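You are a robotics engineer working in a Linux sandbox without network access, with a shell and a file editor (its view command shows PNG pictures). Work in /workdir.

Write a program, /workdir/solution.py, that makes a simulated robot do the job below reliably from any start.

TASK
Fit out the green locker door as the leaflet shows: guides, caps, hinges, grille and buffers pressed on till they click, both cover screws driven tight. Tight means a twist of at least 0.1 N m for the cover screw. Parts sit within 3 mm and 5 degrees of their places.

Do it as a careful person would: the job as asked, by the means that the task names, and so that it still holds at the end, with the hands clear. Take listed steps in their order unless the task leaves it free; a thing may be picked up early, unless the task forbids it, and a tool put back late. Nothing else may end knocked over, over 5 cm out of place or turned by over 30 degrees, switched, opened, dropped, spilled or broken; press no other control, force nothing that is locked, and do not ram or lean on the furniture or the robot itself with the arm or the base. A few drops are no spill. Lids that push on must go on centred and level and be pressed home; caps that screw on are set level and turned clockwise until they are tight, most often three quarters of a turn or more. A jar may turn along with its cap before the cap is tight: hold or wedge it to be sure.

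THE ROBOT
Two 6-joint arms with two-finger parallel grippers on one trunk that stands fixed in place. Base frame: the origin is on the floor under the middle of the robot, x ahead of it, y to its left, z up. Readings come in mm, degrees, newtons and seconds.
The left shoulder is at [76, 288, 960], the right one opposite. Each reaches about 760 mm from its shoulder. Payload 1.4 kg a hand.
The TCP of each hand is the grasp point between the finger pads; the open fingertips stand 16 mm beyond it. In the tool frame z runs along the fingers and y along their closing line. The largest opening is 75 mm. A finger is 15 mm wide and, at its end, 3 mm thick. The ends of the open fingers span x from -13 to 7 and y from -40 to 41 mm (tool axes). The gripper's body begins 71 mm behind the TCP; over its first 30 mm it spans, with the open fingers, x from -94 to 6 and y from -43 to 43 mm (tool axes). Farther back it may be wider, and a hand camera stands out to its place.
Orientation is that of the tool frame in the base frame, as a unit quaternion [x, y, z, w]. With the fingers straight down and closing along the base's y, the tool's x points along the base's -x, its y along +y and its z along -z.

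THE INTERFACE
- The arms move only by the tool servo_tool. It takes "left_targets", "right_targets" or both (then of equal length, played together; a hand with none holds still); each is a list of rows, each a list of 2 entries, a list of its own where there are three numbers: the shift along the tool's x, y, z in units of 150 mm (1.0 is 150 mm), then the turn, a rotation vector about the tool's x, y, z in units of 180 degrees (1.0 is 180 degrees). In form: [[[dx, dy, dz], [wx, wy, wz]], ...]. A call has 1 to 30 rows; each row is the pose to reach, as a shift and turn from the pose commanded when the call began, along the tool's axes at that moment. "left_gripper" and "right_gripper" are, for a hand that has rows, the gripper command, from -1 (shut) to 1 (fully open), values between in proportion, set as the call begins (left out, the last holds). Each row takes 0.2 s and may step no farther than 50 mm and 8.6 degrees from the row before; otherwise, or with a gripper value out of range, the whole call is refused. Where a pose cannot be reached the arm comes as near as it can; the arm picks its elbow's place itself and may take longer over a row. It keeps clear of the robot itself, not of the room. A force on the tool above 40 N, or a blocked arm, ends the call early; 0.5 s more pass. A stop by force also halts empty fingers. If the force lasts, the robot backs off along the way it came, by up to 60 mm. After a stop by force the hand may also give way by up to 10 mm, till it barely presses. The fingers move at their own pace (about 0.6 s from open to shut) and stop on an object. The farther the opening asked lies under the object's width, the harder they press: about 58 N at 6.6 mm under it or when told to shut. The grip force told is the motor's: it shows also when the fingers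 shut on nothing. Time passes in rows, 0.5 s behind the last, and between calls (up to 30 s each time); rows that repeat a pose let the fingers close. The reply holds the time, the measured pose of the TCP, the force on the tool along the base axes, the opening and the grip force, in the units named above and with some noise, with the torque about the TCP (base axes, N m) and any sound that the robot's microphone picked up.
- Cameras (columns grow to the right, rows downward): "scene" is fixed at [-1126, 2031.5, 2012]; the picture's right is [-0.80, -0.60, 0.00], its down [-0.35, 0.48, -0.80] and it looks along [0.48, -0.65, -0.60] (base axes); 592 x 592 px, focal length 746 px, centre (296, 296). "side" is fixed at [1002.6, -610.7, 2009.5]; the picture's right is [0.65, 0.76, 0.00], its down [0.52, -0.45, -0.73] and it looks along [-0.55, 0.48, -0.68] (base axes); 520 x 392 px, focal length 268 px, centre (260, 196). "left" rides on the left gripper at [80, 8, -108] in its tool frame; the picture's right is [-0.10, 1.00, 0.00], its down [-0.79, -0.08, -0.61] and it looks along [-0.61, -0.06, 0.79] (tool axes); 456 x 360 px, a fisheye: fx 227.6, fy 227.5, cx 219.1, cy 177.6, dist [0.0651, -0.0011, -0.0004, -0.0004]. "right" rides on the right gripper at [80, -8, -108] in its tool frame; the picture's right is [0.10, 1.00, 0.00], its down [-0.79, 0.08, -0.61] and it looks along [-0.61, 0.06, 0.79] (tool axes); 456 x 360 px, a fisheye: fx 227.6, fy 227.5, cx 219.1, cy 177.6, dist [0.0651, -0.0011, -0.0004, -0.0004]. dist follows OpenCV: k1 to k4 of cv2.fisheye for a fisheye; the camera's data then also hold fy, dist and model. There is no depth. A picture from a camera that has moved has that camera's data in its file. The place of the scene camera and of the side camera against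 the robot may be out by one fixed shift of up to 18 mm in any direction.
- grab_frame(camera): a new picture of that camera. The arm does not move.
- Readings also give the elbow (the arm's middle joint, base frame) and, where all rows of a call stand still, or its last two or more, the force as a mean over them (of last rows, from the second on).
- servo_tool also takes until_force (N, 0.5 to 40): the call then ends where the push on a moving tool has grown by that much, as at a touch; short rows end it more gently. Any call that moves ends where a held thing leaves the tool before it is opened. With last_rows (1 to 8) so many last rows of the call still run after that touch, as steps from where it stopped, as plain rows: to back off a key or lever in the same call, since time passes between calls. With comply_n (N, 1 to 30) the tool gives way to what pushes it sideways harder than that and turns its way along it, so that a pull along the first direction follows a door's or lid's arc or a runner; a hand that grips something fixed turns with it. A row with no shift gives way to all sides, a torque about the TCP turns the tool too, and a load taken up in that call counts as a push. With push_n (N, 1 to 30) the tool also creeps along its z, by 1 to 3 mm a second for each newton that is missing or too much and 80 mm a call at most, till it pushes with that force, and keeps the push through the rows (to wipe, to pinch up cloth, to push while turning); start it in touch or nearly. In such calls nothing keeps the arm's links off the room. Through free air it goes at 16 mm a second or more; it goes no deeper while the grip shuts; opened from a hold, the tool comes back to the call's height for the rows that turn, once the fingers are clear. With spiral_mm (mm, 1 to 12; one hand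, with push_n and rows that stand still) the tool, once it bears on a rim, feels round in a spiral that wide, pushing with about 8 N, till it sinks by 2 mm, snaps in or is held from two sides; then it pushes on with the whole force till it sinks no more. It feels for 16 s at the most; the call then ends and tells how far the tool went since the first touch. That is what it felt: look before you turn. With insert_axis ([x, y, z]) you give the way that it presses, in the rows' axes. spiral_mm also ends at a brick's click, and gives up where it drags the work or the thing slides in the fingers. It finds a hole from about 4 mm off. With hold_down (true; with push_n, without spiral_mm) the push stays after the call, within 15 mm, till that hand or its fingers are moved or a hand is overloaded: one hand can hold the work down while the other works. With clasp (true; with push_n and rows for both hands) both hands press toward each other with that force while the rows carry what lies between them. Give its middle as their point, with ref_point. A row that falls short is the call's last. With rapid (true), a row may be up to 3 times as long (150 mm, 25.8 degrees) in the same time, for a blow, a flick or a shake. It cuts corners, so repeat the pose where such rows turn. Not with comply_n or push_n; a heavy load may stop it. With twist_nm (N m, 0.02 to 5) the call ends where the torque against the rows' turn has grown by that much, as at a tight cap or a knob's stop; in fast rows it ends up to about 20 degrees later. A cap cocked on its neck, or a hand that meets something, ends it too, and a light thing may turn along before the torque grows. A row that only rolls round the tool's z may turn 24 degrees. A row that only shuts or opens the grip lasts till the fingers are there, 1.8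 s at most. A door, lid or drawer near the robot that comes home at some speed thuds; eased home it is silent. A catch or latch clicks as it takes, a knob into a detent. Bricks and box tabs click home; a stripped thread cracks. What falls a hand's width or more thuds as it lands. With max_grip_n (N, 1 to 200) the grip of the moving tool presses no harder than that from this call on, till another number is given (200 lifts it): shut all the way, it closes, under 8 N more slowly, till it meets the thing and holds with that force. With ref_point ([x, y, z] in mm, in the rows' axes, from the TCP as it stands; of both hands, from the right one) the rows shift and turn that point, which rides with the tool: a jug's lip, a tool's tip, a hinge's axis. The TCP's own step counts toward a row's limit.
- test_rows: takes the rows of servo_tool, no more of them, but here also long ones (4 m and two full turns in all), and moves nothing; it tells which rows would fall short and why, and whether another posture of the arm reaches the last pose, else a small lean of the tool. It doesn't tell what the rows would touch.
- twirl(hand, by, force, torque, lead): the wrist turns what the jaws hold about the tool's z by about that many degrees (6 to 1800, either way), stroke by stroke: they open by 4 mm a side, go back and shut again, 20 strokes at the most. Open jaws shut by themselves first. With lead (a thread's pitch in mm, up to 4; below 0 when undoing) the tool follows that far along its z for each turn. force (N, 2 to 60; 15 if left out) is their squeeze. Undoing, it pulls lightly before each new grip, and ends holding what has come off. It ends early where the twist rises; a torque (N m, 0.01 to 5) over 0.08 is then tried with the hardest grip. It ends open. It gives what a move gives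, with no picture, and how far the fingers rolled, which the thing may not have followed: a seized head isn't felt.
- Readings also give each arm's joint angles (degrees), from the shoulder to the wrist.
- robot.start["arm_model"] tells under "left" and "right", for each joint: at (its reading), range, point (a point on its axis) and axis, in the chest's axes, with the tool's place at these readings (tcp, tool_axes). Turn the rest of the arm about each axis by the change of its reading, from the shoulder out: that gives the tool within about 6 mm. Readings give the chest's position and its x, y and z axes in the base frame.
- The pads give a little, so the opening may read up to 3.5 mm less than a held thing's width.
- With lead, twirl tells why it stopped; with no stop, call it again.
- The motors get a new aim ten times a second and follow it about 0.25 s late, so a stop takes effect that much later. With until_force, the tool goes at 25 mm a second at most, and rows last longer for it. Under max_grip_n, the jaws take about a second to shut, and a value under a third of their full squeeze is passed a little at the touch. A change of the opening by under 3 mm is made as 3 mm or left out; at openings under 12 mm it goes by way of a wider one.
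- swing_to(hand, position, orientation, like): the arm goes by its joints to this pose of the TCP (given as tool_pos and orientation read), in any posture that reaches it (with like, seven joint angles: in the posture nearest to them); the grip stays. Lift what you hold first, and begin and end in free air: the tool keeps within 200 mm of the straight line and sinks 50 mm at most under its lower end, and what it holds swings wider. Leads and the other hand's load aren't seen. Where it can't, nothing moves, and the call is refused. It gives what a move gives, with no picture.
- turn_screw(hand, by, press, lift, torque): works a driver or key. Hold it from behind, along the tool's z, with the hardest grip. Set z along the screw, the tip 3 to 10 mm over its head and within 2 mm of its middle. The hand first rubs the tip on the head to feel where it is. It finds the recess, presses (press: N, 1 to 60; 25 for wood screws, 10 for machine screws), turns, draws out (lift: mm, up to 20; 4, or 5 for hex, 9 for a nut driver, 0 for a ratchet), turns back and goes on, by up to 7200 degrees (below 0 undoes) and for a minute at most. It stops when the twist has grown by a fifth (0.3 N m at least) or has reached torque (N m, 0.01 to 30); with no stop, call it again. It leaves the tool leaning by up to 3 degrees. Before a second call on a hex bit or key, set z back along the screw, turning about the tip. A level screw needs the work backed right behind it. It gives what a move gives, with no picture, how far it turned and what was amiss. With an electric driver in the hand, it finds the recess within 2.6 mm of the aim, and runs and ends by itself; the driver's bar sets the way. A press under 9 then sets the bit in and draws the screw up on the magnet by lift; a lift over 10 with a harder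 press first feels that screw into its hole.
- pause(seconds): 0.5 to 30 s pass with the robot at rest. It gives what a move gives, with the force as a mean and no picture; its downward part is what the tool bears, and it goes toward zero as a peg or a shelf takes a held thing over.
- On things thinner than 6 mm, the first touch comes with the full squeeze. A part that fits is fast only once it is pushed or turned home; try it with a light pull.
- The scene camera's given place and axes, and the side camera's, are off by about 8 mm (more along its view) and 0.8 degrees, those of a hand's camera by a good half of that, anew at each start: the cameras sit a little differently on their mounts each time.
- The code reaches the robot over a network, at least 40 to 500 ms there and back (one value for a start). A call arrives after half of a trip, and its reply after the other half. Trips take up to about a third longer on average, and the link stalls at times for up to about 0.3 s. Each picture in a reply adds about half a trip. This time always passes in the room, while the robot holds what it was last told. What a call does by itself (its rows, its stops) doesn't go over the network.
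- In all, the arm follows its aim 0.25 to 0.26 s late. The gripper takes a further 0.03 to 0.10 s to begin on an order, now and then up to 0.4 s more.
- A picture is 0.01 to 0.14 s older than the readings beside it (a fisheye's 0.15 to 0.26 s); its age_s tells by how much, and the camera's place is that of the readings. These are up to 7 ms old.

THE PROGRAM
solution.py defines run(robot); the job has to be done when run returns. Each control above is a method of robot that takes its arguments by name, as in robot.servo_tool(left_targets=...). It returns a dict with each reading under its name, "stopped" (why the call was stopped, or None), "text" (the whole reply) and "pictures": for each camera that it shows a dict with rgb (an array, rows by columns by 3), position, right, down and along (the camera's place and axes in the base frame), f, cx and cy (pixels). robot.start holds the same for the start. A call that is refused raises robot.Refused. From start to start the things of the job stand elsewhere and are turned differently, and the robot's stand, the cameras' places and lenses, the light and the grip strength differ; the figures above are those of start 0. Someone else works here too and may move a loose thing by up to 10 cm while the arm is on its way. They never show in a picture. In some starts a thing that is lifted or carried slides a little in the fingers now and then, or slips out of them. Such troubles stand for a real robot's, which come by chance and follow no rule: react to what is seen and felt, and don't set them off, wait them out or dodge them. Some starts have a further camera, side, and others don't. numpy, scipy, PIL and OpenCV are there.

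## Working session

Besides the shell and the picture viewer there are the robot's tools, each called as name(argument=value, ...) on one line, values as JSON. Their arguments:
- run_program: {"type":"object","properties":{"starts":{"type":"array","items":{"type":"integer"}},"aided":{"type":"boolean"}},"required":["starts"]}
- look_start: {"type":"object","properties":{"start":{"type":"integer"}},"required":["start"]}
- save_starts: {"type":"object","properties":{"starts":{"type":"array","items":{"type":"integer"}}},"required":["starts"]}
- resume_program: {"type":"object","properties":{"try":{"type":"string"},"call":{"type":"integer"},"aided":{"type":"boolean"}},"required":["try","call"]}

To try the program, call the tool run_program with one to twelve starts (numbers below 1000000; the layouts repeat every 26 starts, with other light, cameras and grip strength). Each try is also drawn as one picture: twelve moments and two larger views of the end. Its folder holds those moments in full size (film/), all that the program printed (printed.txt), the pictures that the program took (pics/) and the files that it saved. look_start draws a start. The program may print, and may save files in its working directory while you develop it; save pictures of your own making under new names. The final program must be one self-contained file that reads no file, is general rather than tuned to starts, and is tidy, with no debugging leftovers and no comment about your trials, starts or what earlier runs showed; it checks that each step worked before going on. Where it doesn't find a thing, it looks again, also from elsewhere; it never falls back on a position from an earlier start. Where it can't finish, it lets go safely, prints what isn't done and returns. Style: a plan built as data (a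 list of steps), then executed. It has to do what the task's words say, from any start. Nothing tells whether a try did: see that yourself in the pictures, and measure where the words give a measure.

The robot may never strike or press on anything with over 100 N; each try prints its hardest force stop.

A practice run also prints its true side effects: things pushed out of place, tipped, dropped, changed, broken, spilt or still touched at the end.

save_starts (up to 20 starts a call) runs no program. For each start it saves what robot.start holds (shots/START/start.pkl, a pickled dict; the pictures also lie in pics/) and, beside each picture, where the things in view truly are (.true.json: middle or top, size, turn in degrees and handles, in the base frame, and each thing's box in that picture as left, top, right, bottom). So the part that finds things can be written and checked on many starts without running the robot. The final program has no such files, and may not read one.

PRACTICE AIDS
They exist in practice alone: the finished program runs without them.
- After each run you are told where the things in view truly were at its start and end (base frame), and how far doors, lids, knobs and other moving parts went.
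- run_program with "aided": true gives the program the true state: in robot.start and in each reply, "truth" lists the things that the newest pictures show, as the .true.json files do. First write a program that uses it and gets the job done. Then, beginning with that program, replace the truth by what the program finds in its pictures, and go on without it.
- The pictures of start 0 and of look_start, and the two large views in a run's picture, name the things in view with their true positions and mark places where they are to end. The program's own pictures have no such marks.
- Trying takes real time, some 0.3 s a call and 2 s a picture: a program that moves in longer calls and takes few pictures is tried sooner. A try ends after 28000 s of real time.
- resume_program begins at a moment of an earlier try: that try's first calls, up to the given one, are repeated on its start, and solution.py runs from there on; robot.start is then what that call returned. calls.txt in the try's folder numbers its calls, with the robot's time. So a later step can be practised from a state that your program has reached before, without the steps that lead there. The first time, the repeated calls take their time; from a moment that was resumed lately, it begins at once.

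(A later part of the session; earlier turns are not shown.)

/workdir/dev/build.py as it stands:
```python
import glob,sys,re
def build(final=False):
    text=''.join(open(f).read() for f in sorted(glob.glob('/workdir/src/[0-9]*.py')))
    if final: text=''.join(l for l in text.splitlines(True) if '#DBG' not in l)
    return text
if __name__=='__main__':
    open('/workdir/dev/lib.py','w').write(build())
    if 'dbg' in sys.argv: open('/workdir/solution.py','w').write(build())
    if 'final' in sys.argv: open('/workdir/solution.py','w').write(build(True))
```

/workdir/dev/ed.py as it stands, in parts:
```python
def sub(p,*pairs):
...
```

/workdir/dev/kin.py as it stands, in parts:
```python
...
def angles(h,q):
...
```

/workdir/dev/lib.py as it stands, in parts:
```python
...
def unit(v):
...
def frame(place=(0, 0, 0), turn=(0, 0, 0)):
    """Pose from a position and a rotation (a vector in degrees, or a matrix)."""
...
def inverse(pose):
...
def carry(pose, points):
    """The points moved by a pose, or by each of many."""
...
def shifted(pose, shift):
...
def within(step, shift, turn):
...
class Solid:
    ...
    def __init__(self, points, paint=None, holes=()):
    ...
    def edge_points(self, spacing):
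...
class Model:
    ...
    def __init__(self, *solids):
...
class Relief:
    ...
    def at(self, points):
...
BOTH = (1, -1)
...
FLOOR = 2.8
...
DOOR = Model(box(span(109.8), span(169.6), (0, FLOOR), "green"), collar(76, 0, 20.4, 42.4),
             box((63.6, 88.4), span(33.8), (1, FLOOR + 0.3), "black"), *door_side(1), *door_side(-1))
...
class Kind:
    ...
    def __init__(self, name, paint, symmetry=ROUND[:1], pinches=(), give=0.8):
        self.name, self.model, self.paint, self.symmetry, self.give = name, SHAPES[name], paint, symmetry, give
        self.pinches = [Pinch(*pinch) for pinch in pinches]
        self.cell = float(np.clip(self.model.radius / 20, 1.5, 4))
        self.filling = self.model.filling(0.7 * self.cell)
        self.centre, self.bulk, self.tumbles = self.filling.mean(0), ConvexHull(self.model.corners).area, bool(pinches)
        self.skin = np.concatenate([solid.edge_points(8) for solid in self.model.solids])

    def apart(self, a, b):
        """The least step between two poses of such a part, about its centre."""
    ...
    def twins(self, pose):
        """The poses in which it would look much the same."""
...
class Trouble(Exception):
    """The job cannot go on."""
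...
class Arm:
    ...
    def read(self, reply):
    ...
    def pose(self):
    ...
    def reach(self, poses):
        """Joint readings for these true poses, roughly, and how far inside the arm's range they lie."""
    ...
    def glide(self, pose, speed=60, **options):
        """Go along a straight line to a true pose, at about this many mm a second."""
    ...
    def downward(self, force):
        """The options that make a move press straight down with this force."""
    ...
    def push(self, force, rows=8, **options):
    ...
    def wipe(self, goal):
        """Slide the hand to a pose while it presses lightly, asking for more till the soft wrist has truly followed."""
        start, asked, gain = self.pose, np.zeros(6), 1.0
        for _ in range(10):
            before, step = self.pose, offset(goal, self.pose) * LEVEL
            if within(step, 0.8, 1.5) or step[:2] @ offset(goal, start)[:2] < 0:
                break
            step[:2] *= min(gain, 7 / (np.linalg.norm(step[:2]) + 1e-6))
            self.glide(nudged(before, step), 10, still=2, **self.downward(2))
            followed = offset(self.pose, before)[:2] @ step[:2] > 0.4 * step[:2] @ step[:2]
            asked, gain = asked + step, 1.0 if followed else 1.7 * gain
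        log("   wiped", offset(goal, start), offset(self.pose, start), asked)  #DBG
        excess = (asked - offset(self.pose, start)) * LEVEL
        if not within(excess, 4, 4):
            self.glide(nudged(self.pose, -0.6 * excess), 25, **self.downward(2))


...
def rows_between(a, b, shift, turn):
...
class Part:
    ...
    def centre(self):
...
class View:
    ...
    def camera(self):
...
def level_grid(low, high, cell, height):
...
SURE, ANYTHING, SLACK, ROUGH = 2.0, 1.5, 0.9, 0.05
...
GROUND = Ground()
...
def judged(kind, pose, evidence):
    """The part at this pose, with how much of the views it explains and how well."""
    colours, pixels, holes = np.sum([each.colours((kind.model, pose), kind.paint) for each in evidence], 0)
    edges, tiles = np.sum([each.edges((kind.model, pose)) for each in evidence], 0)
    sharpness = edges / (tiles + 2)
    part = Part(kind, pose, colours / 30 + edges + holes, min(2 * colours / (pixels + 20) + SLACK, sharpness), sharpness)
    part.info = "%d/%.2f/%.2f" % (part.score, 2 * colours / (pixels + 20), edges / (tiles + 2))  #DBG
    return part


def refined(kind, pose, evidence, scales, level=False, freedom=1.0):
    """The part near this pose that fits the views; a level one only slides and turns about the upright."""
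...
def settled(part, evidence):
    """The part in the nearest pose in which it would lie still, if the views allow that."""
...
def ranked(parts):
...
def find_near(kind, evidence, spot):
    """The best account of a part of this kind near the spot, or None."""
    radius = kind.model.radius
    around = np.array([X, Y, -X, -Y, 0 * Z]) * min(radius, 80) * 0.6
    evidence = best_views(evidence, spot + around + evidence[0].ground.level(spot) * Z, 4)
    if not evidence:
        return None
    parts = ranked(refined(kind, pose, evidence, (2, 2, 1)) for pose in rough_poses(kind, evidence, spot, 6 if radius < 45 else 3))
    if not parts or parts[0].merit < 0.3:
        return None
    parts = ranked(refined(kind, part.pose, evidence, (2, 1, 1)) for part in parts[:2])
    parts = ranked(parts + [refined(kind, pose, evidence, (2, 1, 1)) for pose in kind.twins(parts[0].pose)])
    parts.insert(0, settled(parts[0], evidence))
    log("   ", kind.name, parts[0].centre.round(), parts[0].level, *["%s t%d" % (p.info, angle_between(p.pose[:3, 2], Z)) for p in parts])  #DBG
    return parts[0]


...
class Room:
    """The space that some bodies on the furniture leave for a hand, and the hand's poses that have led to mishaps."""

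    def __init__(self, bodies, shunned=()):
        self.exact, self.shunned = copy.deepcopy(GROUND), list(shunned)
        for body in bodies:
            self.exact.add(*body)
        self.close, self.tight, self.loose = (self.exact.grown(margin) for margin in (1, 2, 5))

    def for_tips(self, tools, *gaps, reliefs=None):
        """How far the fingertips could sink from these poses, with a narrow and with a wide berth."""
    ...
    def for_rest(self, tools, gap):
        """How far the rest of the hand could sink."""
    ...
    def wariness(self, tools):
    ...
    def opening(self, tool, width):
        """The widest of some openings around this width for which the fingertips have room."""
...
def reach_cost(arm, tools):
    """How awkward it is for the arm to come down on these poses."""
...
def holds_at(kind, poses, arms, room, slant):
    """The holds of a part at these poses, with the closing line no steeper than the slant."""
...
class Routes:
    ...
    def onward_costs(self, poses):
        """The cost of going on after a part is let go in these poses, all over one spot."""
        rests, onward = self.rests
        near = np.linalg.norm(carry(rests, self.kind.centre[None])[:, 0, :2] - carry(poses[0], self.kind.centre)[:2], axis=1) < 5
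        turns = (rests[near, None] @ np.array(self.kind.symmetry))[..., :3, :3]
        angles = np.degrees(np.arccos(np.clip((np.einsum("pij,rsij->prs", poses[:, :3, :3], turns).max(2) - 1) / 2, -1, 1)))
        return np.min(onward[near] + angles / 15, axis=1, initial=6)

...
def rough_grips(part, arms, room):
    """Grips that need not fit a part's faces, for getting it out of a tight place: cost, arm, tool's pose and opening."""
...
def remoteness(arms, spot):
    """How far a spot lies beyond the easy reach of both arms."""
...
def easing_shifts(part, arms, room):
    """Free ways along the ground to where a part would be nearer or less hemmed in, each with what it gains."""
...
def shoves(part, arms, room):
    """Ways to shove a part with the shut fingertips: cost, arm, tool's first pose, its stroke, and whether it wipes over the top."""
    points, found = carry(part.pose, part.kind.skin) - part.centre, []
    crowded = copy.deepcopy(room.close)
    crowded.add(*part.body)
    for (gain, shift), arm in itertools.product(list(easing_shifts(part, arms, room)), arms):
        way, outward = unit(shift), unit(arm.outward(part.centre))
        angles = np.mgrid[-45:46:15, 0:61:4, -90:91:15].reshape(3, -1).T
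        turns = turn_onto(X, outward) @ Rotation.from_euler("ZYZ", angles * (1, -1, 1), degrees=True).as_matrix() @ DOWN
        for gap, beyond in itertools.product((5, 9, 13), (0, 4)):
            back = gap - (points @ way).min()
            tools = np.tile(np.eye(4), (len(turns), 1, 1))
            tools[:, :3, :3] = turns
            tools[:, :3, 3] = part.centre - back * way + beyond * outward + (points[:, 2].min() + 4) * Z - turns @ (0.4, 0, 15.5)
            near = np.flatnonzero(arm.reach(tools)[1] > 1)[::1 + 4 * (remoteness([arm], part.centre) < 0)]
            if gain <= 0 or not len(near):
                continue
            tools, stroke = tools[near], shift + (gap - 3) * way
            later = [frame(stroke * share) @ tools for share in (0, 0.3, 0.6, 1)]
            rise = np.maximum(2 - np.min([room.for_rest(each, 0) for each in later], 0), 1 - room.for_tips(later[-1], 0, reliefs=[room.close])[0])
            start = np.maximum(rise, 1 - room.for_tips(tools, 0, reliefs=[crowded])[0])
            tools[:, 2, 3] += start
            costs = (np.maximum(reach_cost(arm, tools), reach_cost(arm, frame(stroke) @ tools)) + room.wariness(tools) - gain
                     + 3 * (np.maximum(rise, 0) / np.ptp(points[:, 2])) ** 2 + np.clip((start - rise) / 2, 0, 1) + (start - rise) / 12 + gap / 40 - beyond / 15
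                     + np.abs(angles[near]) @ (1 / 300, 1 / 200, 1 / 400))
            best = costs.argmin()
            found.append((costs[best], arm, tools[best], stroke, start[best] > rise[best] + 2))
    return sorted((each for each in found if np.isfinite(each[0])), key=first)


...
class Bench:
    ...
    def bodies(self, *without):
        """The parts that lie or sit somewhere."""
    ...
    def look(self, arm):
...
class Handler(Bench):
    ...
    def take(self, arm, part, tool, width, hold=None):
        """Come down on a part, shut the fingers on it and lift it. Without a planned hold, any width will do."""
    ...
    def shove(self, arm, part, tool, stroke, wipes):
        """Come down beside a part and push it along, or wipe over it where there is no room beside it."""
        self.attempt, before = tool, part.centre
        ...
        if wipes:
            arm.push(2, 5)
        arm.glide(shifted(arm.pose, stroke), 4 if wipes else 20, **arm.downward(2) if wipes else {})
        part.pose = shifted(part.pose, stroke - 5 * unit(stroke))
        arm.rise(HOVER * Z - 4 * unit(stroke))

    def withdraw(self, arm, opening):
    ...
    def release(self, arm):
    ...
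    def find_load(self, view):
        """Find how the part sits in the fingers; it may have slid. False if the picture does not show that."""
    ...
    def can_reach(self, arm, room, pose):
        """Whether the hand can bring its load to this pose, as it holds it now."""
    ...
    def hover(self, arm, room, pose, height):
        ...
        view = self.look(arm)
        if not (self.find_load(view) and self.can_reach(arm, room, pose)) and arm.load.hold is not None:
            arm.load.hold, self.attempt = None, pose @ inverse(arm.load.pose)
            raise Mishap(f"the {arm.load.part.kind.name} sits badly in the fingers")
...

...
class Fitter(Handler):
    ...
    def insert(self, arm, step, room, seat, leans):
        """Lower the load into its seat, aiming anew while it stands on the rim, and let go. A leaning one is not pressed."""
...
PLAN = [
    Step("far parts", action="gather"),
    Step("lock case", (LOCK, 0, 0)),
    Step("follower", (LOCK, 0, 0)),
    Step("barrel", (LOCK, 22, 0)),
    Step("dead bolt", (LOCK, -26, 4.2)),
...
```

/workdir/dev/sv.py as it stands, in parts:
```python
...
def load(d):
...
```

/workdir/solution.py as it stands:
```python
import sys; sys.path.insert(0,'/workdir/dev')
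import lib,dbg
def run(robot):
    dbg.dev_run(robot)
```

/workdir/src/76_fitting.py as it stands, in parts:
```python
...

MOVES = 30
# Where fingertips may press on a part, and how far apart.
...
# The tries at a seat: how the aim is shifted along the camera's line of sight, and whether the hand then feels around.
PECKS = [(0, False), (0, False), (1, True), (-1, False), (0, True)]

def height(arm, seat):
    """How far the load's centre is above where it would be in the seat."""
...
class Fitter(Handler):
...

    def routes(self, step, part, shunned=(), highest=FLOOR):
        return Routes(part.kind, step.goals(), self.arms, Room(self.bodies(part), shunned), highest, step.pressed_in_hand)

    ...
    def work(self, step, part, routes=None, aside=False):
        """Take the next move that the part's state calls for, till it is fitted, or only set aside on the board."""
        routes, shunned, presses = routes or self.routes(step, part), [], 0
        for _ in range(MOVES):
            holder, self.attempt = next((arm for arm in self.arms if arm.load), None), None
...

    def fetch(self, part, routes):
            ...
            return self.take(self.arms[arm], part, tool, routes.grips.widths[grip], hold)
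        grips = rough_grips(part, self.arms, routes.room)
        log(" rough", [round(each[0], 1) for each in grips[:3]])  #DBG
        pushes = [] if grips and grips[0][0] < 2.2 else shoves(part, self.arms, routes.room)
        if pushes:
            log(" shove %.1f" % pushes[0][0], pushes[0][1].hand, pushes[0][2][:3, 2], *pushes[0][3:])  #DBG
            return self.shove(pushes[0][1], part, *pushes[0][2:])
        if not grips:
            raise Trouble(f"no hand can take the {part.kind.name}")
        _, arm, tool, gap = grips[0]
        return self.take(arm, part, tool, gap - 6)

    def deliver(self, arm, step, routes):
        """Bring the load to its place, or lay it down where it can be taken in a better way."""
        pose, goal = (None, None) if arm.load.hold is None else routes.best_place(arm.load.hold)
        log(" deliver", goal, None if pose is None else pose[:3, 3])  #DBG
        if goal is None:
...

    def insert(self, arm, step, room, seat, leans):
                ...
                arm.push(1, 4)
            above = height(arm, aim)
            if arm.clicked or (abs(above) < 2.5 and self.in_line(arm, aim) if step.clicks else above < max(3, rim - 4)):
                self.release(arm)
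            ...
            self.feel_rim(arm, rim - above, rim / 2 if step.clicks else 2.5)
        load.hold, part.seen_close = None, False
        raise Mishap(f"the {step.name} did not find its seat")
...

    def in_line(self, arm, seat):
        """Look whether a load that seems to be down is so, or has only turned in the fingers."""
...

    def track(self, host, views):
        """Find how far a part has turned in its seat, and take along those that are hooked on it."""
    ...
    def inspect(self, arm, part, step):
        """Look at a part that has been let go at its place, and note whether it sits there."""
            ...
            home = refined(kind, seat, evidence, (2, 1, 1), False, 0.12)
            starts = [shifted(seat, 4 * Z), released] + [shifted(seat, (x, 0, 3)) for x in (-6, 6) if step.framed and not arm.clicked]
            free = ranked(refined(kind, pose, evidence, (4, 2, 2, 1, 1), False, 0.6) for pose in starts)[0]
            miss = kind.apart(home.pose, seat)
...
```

```bash
cd /workdir/dev; cat > g6.py <<'E'
import pickle,numpy as np,lib,dbg,time,sys,cv2
from lib import *
f,k,n=pickle.load(open('/workdir/runs/041_start123/state12.pkl','rb'))
f.ground=GROUND
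g=[p for p in f.parts if p.kind.name==PLAN[k].name and not p.fitted][0]
for p in f.parts:
    if np.linalg.norm(p.centre-g.centre)<90: print(p.kind.name,p.centre,p.pose[:3,:3].T.round(2).tolist())
room=Room(f.bodies())
G=level_grid(g.centre-(28,36,0),g.centre+(20,30,0),2,0)
H=room.exact.at(G)
for row,x in zip(H[::-1],G[::-1,0,0]): print('%5.0f'%x,''.join('%3.0f'%(h+12) if h>-11.5 else '  .' for h in row[::-1]))
E
python g6.py; cat ../src/10_geometry.py | sed -n '/class Relief/,$p'
```

```text
hinge [-193.9 -226.2   11.9] [[-0.13, 0.99, -0.0], [-0.99, -0.13, -0.0], [-0.0, 0.0, 1.0]]
cover screw [-206.4 -200.    -7.2] [[-0.64, -0.33, 0.69], [0.72, 0.04, 0.69], [-0.26, 0.94, 0.21]]
 -188  12 12 12 12 12 12 12 12 12 12 12 12 12 12 12 12 12 12 12 12 12 12 34 37 38 38 38 36 33 15 15 15 15
 -190  12 12 12 12 12 12 12 12 12 12 12 12 12 12 12 12 12 12 12 12 12 12 33 36 38 38 38 37 34 15 15 15 15
 -192  12 12 12 12 12 12 12 12 12 12 12 12 12 12 12 12 12 12 12 12 12 12 12 36 37 38 38 37 35 15 15 15 15
 -194  12 12 12 12 12 12 12 12 12 12 12 12 12 12 12 12 12 12 12 12 12 12 12 36 37 38 38 37 35 15 15 15 15
 -196  12 12 12 12 12 12 12 12 12 12 12 12 12 12 12 12 12 12 12 12 12 12 12 36 37 38 38 37 35 15 15 15 15
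 -198  12 12 12 12 12 12 12 12 12 12 12 12 12 12 12 12 12 12 12 12 12 12 12 35 37 38 38 37 36 15 15 15 15
 -200   .  .  .  .  .  .  .  .  .  .  .  .  .  .  .  .  .  .  .  .  .  .  . 35 37 38 38 37 36 15 15 15 15
 -202   .  .  .  .  .  .  .  .  .  .  .  .  7  .  .  .  .  5  5  5  .  .  . 34 37 38 38 37 36 33 15 15 15
 -204   .  .  .  .  .  .  .  .  .  .  .  9 10  6  6  7  7  6  6  6  .  .  . 34 36 38 38 38 37 34 15 15 15
 -206   .  .  .  .  .  .  .  .  .  .  .  9 11 11  8  7  7  6  6  5  .  .  . 33 36 37 38 38 37 34 15 15 15
 -208   .  .  .  .  .  .  .  .  .  .  .  7 11 11  8  7  6  .  .  .  .  .  .  . 36 37 38 38 37 35 15 15 15
 -210   .  .  .  .  .  .  .  .  .  .  .  4 10 10  .  .  .  .  .  .  .  .  .  . 36 37 38 38 37 35 15 15 15
 -212   .  .  .  .  .  .  .  .  .  .  .  .  9  8  .  .  .  .  .  .  .  .  .  . 35 37 38 38 37 36 15 15 15
 -214   .  .  .  .  .  .  .  .  .  .  .  .  .  .  .  .  .  .  .  .  .  .  .  . 35 37 38 38 37 36 15 15 15
 -216   .  .  .  .  .  .  .  .  .  .  .  .  .  .  .  .  .  .  .  .  .  .  .  . 34 37 38 38 37 36 15 15 15
 -218   .  .  .  .  .  .  .  .  .  .  .  .  .  .  .  .  .  .  .  .  .  .  .  . 34 37 38 38 38 36 33 15 15
 -220   .  .  .  .  .  .  .  .  .  .  .  .  .  .  .  .  .  .  .  .  .  .  .  . 33 36 37 38 34  .  .  .  .
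 -222   .  .  .  .  .  .  .  .  .  .  .  .  .  .  .  .  .  .  .  .  .  .  .  .  .  . 33 35 34  .  .  .  .
 -224   .  .  .  .  .  .  .  .  .  .  .  .  .  .  .  .  .  .  .  .  .  .  .  .  .  .  .  .  .  .  .  .  .
 -226   .  .  .  .  .  .  .  .  .  .  .  .  .  .  .  .  .  .  .  .  .  .  .  .  .  .  .  .  .  .  .  .  .
 -228   .  .  .  .  .  .  .  .  .  .  .  .  .  .  .  .  .  .  .  .  .  .  .  .  .  .  .  .  .  .  .  .  .
 -230   .  .  .  .  .  .  .  .  .  .  .  .  .  .  .  .  .  .  .  .  .  .  .  .  .  .  .  .  .  .  .  .  .
 -232   .  .  .  .  .  .  .  .  .  .  .  .  .  .  .  .  .  .  .  .  .  .  .  .  .  .  .  .  .  .  .  .  .
 -234   .  .  .  .  .  .  .  .  .  .  .  .  .  .  .  .  .  .  .  .  .  .  .  .  .  .  .  .  .  .  .  .  .
class Relief:
    """The heights of some bodies, seen from above, over a level ground."""

    def __init__(self, bodies, low, high, ground, cell=1.0):
        self.low, self.cell = np.array(low, float), cell
        self.heights = np.full(np.ceil((high - self.low) / cell).astype(int) + 1, ground, np.float32)
        for body in bodies:
            self.add(*body)

    def add(self, model, pose):
        for solid in model.solids:
            self.add_solid(solid, pose)

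    def add_solid(self, solid, pose):
        spots = (carry(pose, solid.corners)[:, :2] - self.low) / self.cell
        (i0, j0), (i1, j1) = np.clip([spots.min(0), spots.max(0) + 2], 0, self.heights.shape).astype(int)
        xs, ys = self.low[0] + np.arange(i0, i1)[:, None] * self.cell, self.low[1] + np.arange(j0, j1) * self.cell
        top, bottom = np.full((2, i1 - i0, j1 - j0), [[[np.inf]], [[-np.inf]]])
        for normal, reach in zip(solid.normals @ pose[:3, :3].T, solid.reach):
            level = (reach + normal @ pose[:3, 3] - normal[0] * xs - normal[1] * ys) / (normal[2] or 1e-9)
            top, bottom = (np.minimum(top, level), bottom) if normal[2] >= 0 else (top, np.maximum(bottom, level))
        area = self.heights[i0:i1, j0:j1]
        np.maximum(area, np.where(top > bottom, top, -np.inf), out=area)

    def grown(self, margin):
        """The same with everything wider by a margin."""
        other, size = copy.copy(self), 2 * round(margin / self.cell) + 1
        other.heights = cv2.dilate(self.heights, cv2.getStructuringElement(cv2.MORPH_ELLIPSE, (size, size)))
        return other

    def at(self, points):
        spots = [np.clip((points[..., k] - self.low[k]) / self.cell + 0.5, 0, self.heights.shape[k] - 1).astype(np.int32) for k in (0, 1)]
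        return self.heights[spots[0], spots[1]]

    def clearance(self, points):
        """How far each set of points could sink."""
        return (points[..., 2] - self.at(points)).min(-1)
```

```bash
cd /workdir/dev; cat ed.py; python - <<'E'
from ed import sub
sub('66_routes','''def rough_grips(part, arms, room):
    """Grips that need not fit a part's faces, for getting it out of a tight place: cost, arm, tool's pose and opening."""
''','''def rough_grips(part, arms, room, bias=0):
    """Grips that need not fit a part's faces, for getting it out of a tight place: cost, arm, tool's pose and opening.

    With a bias, one finger comes down close along the part, to get between it and a wall."""
''')
sub('66_routes','''tools[:, :3, 1] * (across.max(1) + across.min(1)) / 2''','''tools[:, :3, 1] * ((across.max(1) + across.min(1)) / 2 + bias)''')
sub('66_routes','''reliefs=[room.close])[0] - 0.8, room.for_rest''','''reliefs=[room.exact if bias else room.close])[0] - 0.8, room.for_rest''')
sub('66_routes','''if spare > 1.5 and''','''if spare + 0.7 * abs(bias) > 1.5 and''')
E
python build.py; cat > g6.py <<'E'
import pickle,numpy as np,lib,dbg,time,sys,cv2
from lib import *
f,k,n=pickle.load(open('/workdir/runs/041_start123/state12.pkl','rb'))
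f.ground=GROUND
g=[p for p in f.parts if p.kind.name==PLAN[k].name and not p.fitted][0]
h=[p for p in f.parts if p.kind.name=='hinge' and np.linalg.norm(p.centre-g.centre)<50][0]
for wo in ((g,),(g,h)):
    room=Room(f.bodies(*wo))
    print('holds',len(holds_at(g.kind,[g.pose],f.arms,room,37).costs))
    for b in (0,2.7,-2.7):
        t=time.time();G=rough_grips(g,f.arms,room,b)
        print(len(wo),b,'%.1fs'%(time.time()-t))
        for c,a,T,gap in G[:3]: print('   %.1f'%c,a.hand,carry(T,15*Z),'y',T[:3,1].round(2),'z',T[:3,2].round(2),'gap %.1f'%gap)
E
python g6.py
```

```text
def sub(p,*pairs):
    p='/workdir/src/'+p if not p.startswith('/') else p
    s=open(p).read()
    for a,b in zip(pairs[::2],pairs[1::2]):
        assert s.count(a)==1,(p,s.count(a),a)
        s=s.replace(a,b)
    open(p,'w').write(s)
def between(p,a,b,new):
    p='/workdir/src/'+p
    s=open(p).read();i=s.index(a);j=s.index(b,i) if b else len(s)
    open(p,'w').write(s[:i]+new+s[j:])
holds 0Traceback (most recent call last):
  File "<stdin>", line 2, in <module>
  File "/workdir/dev/ed.py", line 3, in sub
    s=open(p).read()
      ~~~~^^^
FileNotFoundError: [Errno 2] No such file or directory: '/workdir/src/66_routes'
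Traceback (most recent call last):
  File "/workdir/dev/g6.py", line 11, in <module>
    t=time.time();G=rough_grips(g,f.arms,room,b)
                    ~~~~~~~~~~~^^^^^^^^^^^^^^^^^
TypeError: rough_grips() takes 3 positional arguments but 4 were given
```

```bash
cd /workdir/dev; cat > ed.py <<'E'
import glob
def path(p): return p if p.startswith('/') else glob.glob('/workdir/src/'+p+'*')[0]
def sub(p,*pairs):
    p=path(p)
    s=open(p).read()
    for a,b in zip(pairs[::2],pairs[1::2]):
        assert s.count(a)==1,(p,s.count(a),a)
        s=s.replace(a,b)
    open(p,'w').write(s)
def between(p,a,b,new):
    p=path(p)
    s=open(p).read();i=s.index(a);j=s.index(b,i) if b else len(s)
    open(p,'w').write(s[:i]+new+s[j:])
E
python - <<'E'
from ed import sub
sub('66','''def rough_grips(part, arms, room):
    """Grips that need not fit a part's faces, for getting it out of a tight place: cost, arm, tool's pose and opening."""
''','''def rough_grips(part, arms, room, bias=0):
    """Grips that need not fit a part's faces, for getting it out of a tight place: cost, arm, tool's pose and opening.

    With a bias, one finger comes down close along the part, to get between it and a wall."""
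''')
sub('66','''tools[:, :3, 1] * (across.max(1) + across.min(1)) / 2''','''tools[:, :3, 1] * ((across.max(1) + across.min(1)) / 2 + bias)''')
sub('66','''reliefs=[room.close])[0] - 0.8, room.for_rest''','''reliefs=[room.exact if bias else room.close])[0] - 0.8, room.for_rest''')
sub('66','''if spare > 1.5 and''','''if spare + 0.7 * abs(bias) > 1.5 and''')
E
python build.py; python g6.py
```

```text
holds 0
1 0 1.9s
   4.6 right [-206.2 -197.6   -1.3] y [-0.7 -0.6 -0.5] z [ 0.6  0.  -0.8] gap 19.5
   4.7 right [-204.6 -200.3    0.1] y [-0.7 -0.6 -0.5] z [ 0.6 -0.1 -0.8] gap 20.9
   5.0 right [-206.  -197.8   -1.2] y [-0.7 -0.6 -0.5] z [ 0.6 -0.1 -0.8] gap 19.5
1 2.7 1.9s
   3.1 right [-212.2 -195.6   -6.2] y [-0.7 -0.7  0.1] z [ 0.2 -0.3 -0.9] gap 17.0
   3.1 right [-212.5 -195.4   -6. ] y [-0.7 -0.7  0.1] z [ 0.1 -0.3 -0.9] gap 17.0
   3.3 right [-212.7 -195.2   -5.5] y [-0.7 -0.7  0.1] z [ 0.  -0.2 -1. ] gap 17.0
1 -2.7 1.8s
   3.4 right [-212.3 -196.2   -5.6] y [0.6 0.8 0.1] z [ 0.4 -0.2 -0.9] gap 17.2
   3.4 right [-213.  -196.7   -6.1] y [ 0.6  0.8 -0.1] z [ 0.2 -0.3 -0.9] gap 17.3
   3.6 right [-212.8 -196.4   -6.7] y [ 0.6  0.8 -0. ] z [ 0.3 -0.2 -0.9] gap 17.4
holds 0
2 0 1.9s
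   4.2 right [-204.6 -200.3    0.1] y [-0.7 -0.6 -0.5] z [ 0.6 -0.1 -0.8] gap 20.9
   4.3 right [-208.2 -202.9   -1. ] y [-0.2  0.9 -0.2] z [ 0.2 -0.2 -1. ] gap 24.6
   4.5 right [-213.1 -201.8   -4.7] y [ 0.   1.  -0.1] z [ 0.5 -0.1 -0.8] gap 24.1
2 2.7 2.0s
   3.1 right [-212.2 -195.6   -6.2] y [-0.7 -0.7  0.1] z [ 0.2 -0.3 -0.9] gap 17.0
   3.1 right [-212.5 -195.4   -6. ] y [-0.7 -0.7  0.1] z [ 0.1 -0.3 -0.9] gap 17.0
   3.3 right [-212.7 -195.2   -5.5] y [-0.7 -0.7  0.1] z [ 0.  -0.2 -1. ] gap 17.0
2 -2.7 1.9s
   3.1 right [-211.6 -193.7   -5. ] y [0.7 0.6 0.4] z [ 0.3  0.2 -0.9] gap 16.7
   3.3 right [-211.8 -193.    -3.6] y [0.7 0.6 0.5] z [ 0.2  0.4 -0.9] gap 16.8
   3.3 right [-211.6 -193.2   -4.1] y [0.7 0.6 0.5] z [ 0.3  0.4 -0.9] gap 16.8
```

```bash
cd /workdir/dev; python - <<'E'
from ed import sub, between
sub('25','''        self.skin = np.concatenate([solid.edge_points(8) for solid in self.model.solids])
''','''        self.skin = np.concatenate([solid.edge_points(8) for solid in self.model.solids])
        self.faint = paint == "steel" and self.model.radius < 15
''')
sub('64','''    part = Part(kind, pose, colours / 30 + edges + holes, min(2 * colours / (pixels + 20) + SLACK, sharpness), sharpness)
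''','''    mirrors_green = kind.paint == "steel" and (np.abs(carry(pose, kind.centre)) < DOOR.high + 10)[:2].all()
    merit = min(2 * colours / (pixels + 20) + SLACK + 0.35 * mirrors_green, sharpness)
    part = Part(kind, pose, colours / 30 + edges + holes, merit, sharpness)
''','''    parts = ranked(parts + [refined(kind, pose, evidence, (2, 1, 1)) for pose in kind.twins(parts[0].pose)])
    parts.insert(0, settled(parts[0], evidence))
''','''    still = settled(parts[0], evidence)
    best = ranked([parts[0], still])[0]
    parts = ranked([best] + [refined(kind, pose, evidence, (2, 1, 1)) for pose in kind.twins(best.pose)])
    parts.insert(0, still if parts[0] is best else settled(parts[0], evidence))
''')
sub('66','''    def __init__(self, bodies, shunned=()):
        self.exact, self.shunned = copy.deepcopy(GROUND), list(shunned)''','''    def __init__(self, bodies, shunned=None):
        self.exact, self.shunned = copy.deepcopy(GROUND), shunned or []''',
'axis=1, initial=6)','axis=1, initial=10)')
between('66','''        for gap, beyond in itertools.product((5, 9, 13), (0, 4)):''','''            best = costs.argmin()''','''        starts = [(((points @ way).min() - gap) * way + beyond * outward, shift + (gap - 3) * way, gap / 40 - beyond / 15)
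                  for gap, beyond in itertools.product((5, 9, 13), (0, 4))]
        for spot, stroke, cost in starts + [(top, 12 * way, 0)]:
            tools = np.tile(np.eye(4), (len(turns), 1, 1))
            tools[:, :3, :3] = turns
            tools[:, :3, 3] = part.centre + spot + (points[:, 2].min() + 4) * Z - turns @ (0.4, 0, 15.5)
            near = np.flatnonzero(arm.reach(tools)[1] > 1)[::1 + 4 * (remoteness([arm], part.centre) < 0)]
            if gain <= 0 or not len(near):
                continue
            tools = tools[near]
            later = [frame(stroke * share) @ tools for share in (0, 0.3, 0.6, 1)]
            rise = np.maximum(2 - np.min([room.for_rest(each, 0) for each in later], 0), 1 - room.for_tips(later[-1], 0, reliefs=[room.close])[0])
            start = np.maximum(rise, 1 - room.for_tips(tools, 0, reliefs=[crowded])[0])
            tools[:, 2, 3] += start
            lifted = tools[:, 2, 3] + 15.5 * tools[:, 2, 2] - part.centre[2] > points[:, 2].max() + 1.8
            costs = (np.maximum(reach_cost(arm, tools), reach_cost(arm, frame(stroke) @ tools)) + room.wariness(tools) - gain + cost
                     + 3 * (np.maximum(rise, 0) / np.ptp(points[:, 2])) ** 2 + np.clip((start - rise) / 2, 0, 1) + (start - rise) / 12
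                     + 1.5 * lifted + np.abs(angles[near]) @ (1 / 300, 1 / 200, 1 / 400))
''')
sub('66','''    crowded = copy.deepcopy(room.close)
''','''    top, crowded = points[points[:, 2] > points[:, 2].max() - 0.5].mean(0) * (1, 1, 0), copy.deepcopy(room.close)
''')
E
python build.py; cat > g6.py <<'E'
import pickle,numpy as np,lib,dbg,time,sys,cv2
from lib import *
f,k,n=pickle.load(open('/workdir/runs/041_start123/state12.pkl','rb'))
f.ground=GROUND
g=[p for p in f.parts if p.kind.name==PLAN[k].name and not p.fitted][0]
room=Room(f.bodies(g));t=time.time()
print(list(easing_shifts(g,f.arms,room)))
S=shoves(g,f.arms,room);print(time.time()-t)
for c,a,T,st,w in S[:12]: print('   %.1f'%c,a.hand,carry(T,15.5*Z),'x',T[:3,0].round(2),'z',T[:3,2].round(2),st,w,'rest %.1f'%room.for_rest(T,0))
E
python g6.py
```

```text
[(np.float64(1.9995833333333333), array([-10.4,  59.1,   0. ])), (np.float64(2.15), array([-12.5,  21.7,   0. ])), (np.float64(1.92875), array([-7.7,  6.4,  0. ])), (np.float64(1.9704166666666667), array([-9.4,  3.4,  0. ])), (np.float64(1.7620833333333334), array([-10.,   0.,   0.])), (np.float64(1.36625), array([-9.4, -3.4,  0. ])), (np.float64(0.9183333333333334), array([-7.7, -6.4,  0. ]))]
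1.1907927989959717
   -0.3 right [-207.2 -196.1    0.9] x [-0.9  0.4 -0.1] z [ 0.1 -0.  -1. ] [-6.  10.4  0. ] True rest 7.9
   -0.1 right [-207.2 -196.1    0.9] x [-0.9  0.4 -0.1] z [ 0.1 -0.  -1. ] [-2.1 11.8  0. ] True rest 7.9
   -0.1 right [-207.2 -196.1    0.9] x [-0.9  0.4 -0.1] z [ 0.1 -0.  -1. ] [-11.3   4.1   0. ] True rest 7.9
   -0.1 right [-207.2 -196.1    0.9] x [-0.9  0.4 -0.1] z [ 0.1 -0.  -1. ] [-9.2  7.7  0. ] True rest 7.9
   0.1 left [-207.9 -196.     0.9] x [ 1.   0.3 -0. ] z [ 0.1 -0.5 -0.8] [-6.  10.4  0. ] True rest 27.2
   0.1 right [-207.2 -196.1    0.9] x [-0.9  0.4 -0.1] z [ 0.1 -0.  -1. ] [-12.   0.   0.] True rest 7.9
   0.2 left [-207.9 -196.     0.9] x [ 1.   0.3 -0. ] z [ 0.1 -0.5 -0.8] [-2.1 11.8  0. ] True rest 27.2
   0.2 left [-207.9 -196.     0.9] x [ 1.   0.3 -0. ] z [ 0.1 -0.5 -0.8] [-11.3   4.1   0. ] True rest 27.2
   0.3 left [-207.9 -196.     0.9] x [ 1.   0.3 -0. ] z [ 0.1 -0.5 -0.8] [-9.2  7.7  0. ] True rest 27.2
   0.5 left [-207.9 -196.     0.9] x [ 1.   0.3 -0. ] z [ 0.1 -0.5 -0.8] [-12.   0.   0.] True rest 27.2
   0.6 right [-207.2 -196.1    1. ] x [-0.9  0.4 -0.3] z [ 0.2 -0.1 -1. ] [-11.3  -4.1   0. ] True rest 24.4
   0.9 left [-207.9 -196.     0.9] x [ 1.   0.3 -0. ] z [ 0.1 -0.5 -0.8] [-11.3  -4.1   0. ] True rest 27.2
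```

```bash
cd /workdir; grep -h -A12 " shove" runs/041_start101/trace.txt runs/041_start81/trace.txt runs/032_start7*/trace.txt runs/02[89]*/trace.txt runs/03[01]*/trace.txt 2>/dev/null | grep -E "shove|push_n|found" | sed -e 's/  */ /g' | cut -c1-130 | head -30
```

```text
 shove 0.3 right [ 0.8 -0.1 -0.6] [-6. 10.4 0. ] False
 shove -1.1 right [ 0.7 0. -0.7] [-33. -57.2 0. ] False
 shove 0.9 right [ 0.6 0.5 -0.7] [-11.5 -65. 0. ] False
 shove -0.5 right [ 0.7 0.4 -0.6] [ -21.9 -124.1 0. ] False
 shove -1.6 right [ 0.8 0.2 -0.6] [-25.4 -9.2 0. ] True
 shove -0.4 right [ 0.6 0.4 -0.7] [-11.5 -65. 0. ] False
```

```bash
cd /workdir/dev; python - <<'E'
from ed import sub, between
sub('66','''            lifted = tools[:, 2, 3] + 15.5 * tools[:, 2, 2] - part.centre[2] > points[:, 2].max() + 1.8
''','''            lifted = (room.for_tips(tools, 0, reliefs=[room.close])[0] < 1.1) & (start > rise + 2)
''','shunned or []','[] if shunned is None else shunned')
sub('50','''        start, asked, gain = self.pose, np.zeros(6), 1.0
        for _ in range(10):''','''        start, asked, gain = self.pose, np.zeros(6), 1.0
        for _ in range(9 + rows_between(start, goal, 7, 90)):''')
sub('74','''            arm.push(2, 5)
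        arm.glide(shifted(arm.pose, stroke), 4 if wipes else 20, **arm.downward(2) if wipes else {})
''','''            arm.push(2, 5)
            arm.wipe(shifted(arm.pose, stroke))
        else:
            arm.glide(shifted(arm.pose, stroke), 20)
''','''        if not (self.find_load(view) and self.can_reach(arm, room, pose)) and arm.load.hold is not None:
''','''        seen = self.find_load(view) or arm.load.part.kind.faint
        if not (seen and self.can_reach(arm, room, pose)) and arm.load.hold is not None:
''')
sub('76','MOVES = 30','MOVES = 50',
'(-1, False), (0, True)]','(-1, False), (0, True), (1.8, False), (-1.8, False)]',
'def routes(self, step, part, shunned=(), highest=FLOOR)','def routes(self, step, part, shunned=None, highest=FLOOR)',
'''        routes, shunned, presses = routes or self.routes(step, part), [], 0
''','''        routes, presses = routes or self.routes(step, part), 0
        shunned = routes.room.shunned
''')
between('76','''        grips = rough_grips(part, self.arms, routes.room)''','''    def deliver(''','''        grips = rough_grips(part, self.arms, routes.room)
        if not grips or grips[0][0] > 2.2:
            grips = sorted(grips + [grip for side in BOTH for grip in rough_grips(part, self.arms, routes.room, 2.7 * side)], key=first)
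        log(" rough", [round(each[0], 1) for each in grips[:3]])  #DBG
        pushes = [] if grips and grips[0][0] < 2.2 + 2 * (len(routes.room.shunned) % 3 == 2) else shoves(part, self.arms, routes.room)
        if pushes:
            log(" shove %.1f" % pushes[0][0], pushes[0][1].hand, pushes[0][2][:3, 2], *pushes[0][3:])  #DBG
            self.shove(pushes[0][1], part, *pushes[0][2:])
            return routes.room.shunned.append(self.attempt)
        if not grips:
            raise Trouble(f"no hand can take the {part.kind.name}")
        _, arm, tool, gap = grips[0]
        return self.take(arm, part, tool, gap - 6)

''')
between('76','''            above = height(arm, aim)
''','''        load.hold, part.seen_close''','''            if arm.clicked or self.is_down(arm, step, aim, rim):
                self.release(arm)
                return self.inspect(arm, part, step)
''')
between('76','''    def in_line(''','''    def track(''','''    def is_down(self, arm, step, seat, rim):
        """Look whether the load is down in its seat, and has not only turned in the fingers.

        If it stands on the rim, that tells how low it hangs, which a picture along the camera's ray does not."""
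        view, kind = self.look(arm), arm.load.part.kind
        above, pose = height(arm, seat), arm.pose @ arm.load.pose
        if step.clicks and abs(above) < 3.3:
            self.find_load(view)
            return within(kind.apart(arm.pose @ arm.load.pose, seat), 4, 7)
        if not step.clicks and above < max(3.3, 0.45 * rim):
            return True
        if abs(rim - above) < rim / (2 if step.clicks else 5):
            ray = unit(view.camera[:3, 3] - carry(pose, kind.centre))
            arm.load.pose = inverse(arm.pose) @ shifted(pose, 0.8 * (rim - above) * ray)
        return False

''')
sub('76','''            starts = [shifted(seat, 4 * Z), released] + [shifted(seat, (x, 0, 3)) for x in (-6, 6) if step.framed and not arm.clicked]
''','''            starts = [shifted(seat, 4 * Z), released, *kind.twins(released)[:not arm.clicked]]
            starts += [shifted(seat, (x, 0, 3)) for x in (-6, 6) if step.framed and not arm.clicked]
''')
E
python build.py; python g6.py | head -8; sed -n '/def fetch/,/def track/p' ../src/76_fitting.py
```

```text
[(np.float64(1.9995833333333333), array([-10.4,  59.1,   0. ])), (np.float64(2.15), array([-12.5,  21.7,   0. ])), (np.float64(1.92875), array([-7.7,  6.4,  0. ])), (np.float64(1.9704166666666667), array([-9.4,  3.4,  0. ])), (np.float64(1.7620833333333334), array([-10.,   0.,   0.])), (np.float64(1.36625), array([-9.4, -3.4,  0. ])), (np.float64(0.9183333333333334), array([-7.7, -6.4,  0. ]))]
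1.2827279567718506
   -0.4 right [-207.1 -196.     1.2] x [-1.   0.2  0. ] z [ 0.  0. -1.] [-6.  10.4  0. ] True rest 22.5
   -0.2 right [-207.2 -195.9    1.6] x [-1.  -0.1 -0.2] z [ 0.2  0.  -1. ] [-2.1 11.8  0. ] True rest 29.7
   -0.1 left [-207.4 -196.2    2.1] x [-0.4  0.6 -0.7] z [ 0.3 -0.6 -0.7] [-6.  10.4  0. ] True rest 28.9
   -0.1 right [-207.2 -196.1    0.9] x [-0.9  0.4 -0.1] z [ 0.1 -0.  -1. ] [-11.3   4.1   0. ] True rest 7.9
   -0.1 right [-207.2 -196.1    0.9] x [-0.9  0.4 -0.1] z [ 0.1 -0.  -1. ] [-9.2  7.7  0. ] True rest 7.9
   0.0 left [-207.4 -196.2    2.1] x [-0.4  0.6 -0.7] z [ 0.3 -0.6 -0.7] [-2.1 11.8  0. ] True rest 28.9
    def fetch(self, part, routes):
        """Take a part in the hold that its best route starts with, or else in any way that gets it out, or else shove it."""
        cost, hold, tool = routes.best_pick(part.pose)
        log(" fetch %.1f" % cost, part.centre, describe(routes, hold, tool))  #DBG
        if np.isfinite(cost) and routes.room.wariness(tool) < 1.5:
            arm, grip = divmod(hold, len(routes.grips.poses))
            part.pose = tool @ inverse(routes.grips.poses[grip])
            return self.take(self.arms[arm], part, tool, routes.grips.widths[grip], hold)
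        grips = rough_grips(part, self.arms, routes.room)
        if not grips or grips[0][0] > 2.2:
            grips = sorted(grips + [grip for side in BOTH for grip in rough_grips(part, self.arms, routes.room, 2.7 * side)], key=first)
        log(" rough", [round(each[0], 1) for each in grips[:3]])  #DBG
        pushes = [] if grips and grips[0][0] < 2.2 + 2 * (len(routes.room.shunned) % 3 == 2) else shoves(part, self.arms, routes.room)
        if pushes:
            log(" shove %.1f" % pushes[0][0], pushes[0][1].hand, pushes[0][2][:3, 2], *pushes[0][3:])  #DBG
            self.shove(pushes[0][1], part, *pushes[0][2:])
            return routes.room.shunned.append(self.attempt)
        if not grips:
            raise Trouble(f"no hand can take the {part.kind.name}")
        _, arm, tool, gap = grips[0]
        return self.take(arm, part, tool, gap - 6)

    def deliver(self, arm, step, routes):
        """Bring the load to its place, or lay it down where it can be taken in a better way."""
        pose, goal = (None, None) if arm.load.hold is None else routes.best_place(arm.load.hold)
        log(" deliver", goal, None if pose is None else pose[:3, 3])  #DBG
        if goal is None:
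            self.lay_down(arm, routes.room, routes.any_place(arm) if pose is None else pose)
        else:
            self.insert(arm, step, routes.room, pose, goal > 0)

    def insert(self, arm, step, room, seat, leans):
        """Lower the load into its seat, aiming anew while it stands on the rim, and let go. A leaning one is not pressed."""
        part, load, aim = arm.load.part, arm.load, seat
        rim = part.kind.filling[:, 2].min() - room.tight.clearance(carry(seat, part.kind.filling))
        for tries, (peck, feeling) in enumerate(PECKS):
            view = self.hover(arm, room, aim, rim + (7 if tries else 10))
            if step.on:
                aim = riding(seat, self.track(self.named(step.on), [view]))
            ray, self.attempt = unit(view.camera[:3, 3] - aim[:3, 3]), aim @ inverse(load.pose)
            shift = (rim - 0.7) * Z + peck * unit(ray * (1, 1, 0)) * 0.6 / max(ray[2], 0.35)
            arm.ease_to(shifted(self.attempt, shift), np.clip(part.kind.model.radius, 25, 120))
            if leans and step.framed:
                arm.ease_to(shifted(self.attempt, shift * (1, 1, 0)))
                arm.creep(arm.pose, 2 * unit(seat[:3, 2] * (1, 1, 0)))
            else:
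                arm.push(min(step.push, 5), 10)
                self.press_home(arm, step, aim, rim, feeling and strut(arm.pose) < 35, leans)
                arm.push(1, 4)
            if arm.clicked or self.is_down(arm, step, aim, rim):
                self.release(arm)
                return self.inspect(arm, part, step)
        load.hold, part.seen_close = None, False
        raise Mishap(f"the {step.name} did not find its seat")

    def press_home(self, arm, step, seat, rim, feeling, leans):
        """Push on a load that is not yet home, and feel around for the seat if that is wanted."""
        def short():
            return not arm.clicked and (step.clicks or height(arm, seat) > 1.5)

        def entered():
            return height(arm, seat) < rim - 3 or (step.clicks and rim < 6)

        if short() and feeling and not entered():
            arm.push(8, 10, spiral_mm=8)
        if short() and entered() and not leans:
            centre = carry(arm.load.pose, arm.load.part.kind.centre)
            if step.clicks:
                arm.bear(step.push, centre)
            else:
                arm.push(9)
            if short() and feeling:
                arm.push(8, 10, spiral_mm=4)
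            if short() and step.clicks and height(arm, seat) < 2.5:
                arm.bear(step.push + 5, centre)

    def is_down(self, arm, step, seat, rim):
        """Look whether the load is down in its seat, and has not only turned in the fingers.

        If it stands on the rim, that tells how low it hangs, which a picture along the camera's ray does not."""
        view, kind = self.look(arm), arm.load.part.kind
        above, pose = height(arm, seat), arm.pose @ arm.load.pose
        if step.clicks and abs(above) < 3.3:
            self.find_load(view)
            return within(kind.apart(arm.pose @ arm.load.pose, seat), 4, 7)
        if not step.clicks and above < max(3.3, 0.45 * rim):
            return True
        if abs(rim - above) < rim / (2 if step.clicks else 5):
            ray = unit(view.camera[:3, 3] - carry(pose, kind.centre))
            arm.load.pose = inverse(arm.pose) @ shifted(pose, 0.8 * (rim - above) * ray)
        return False

    def track(self, host, views):
```

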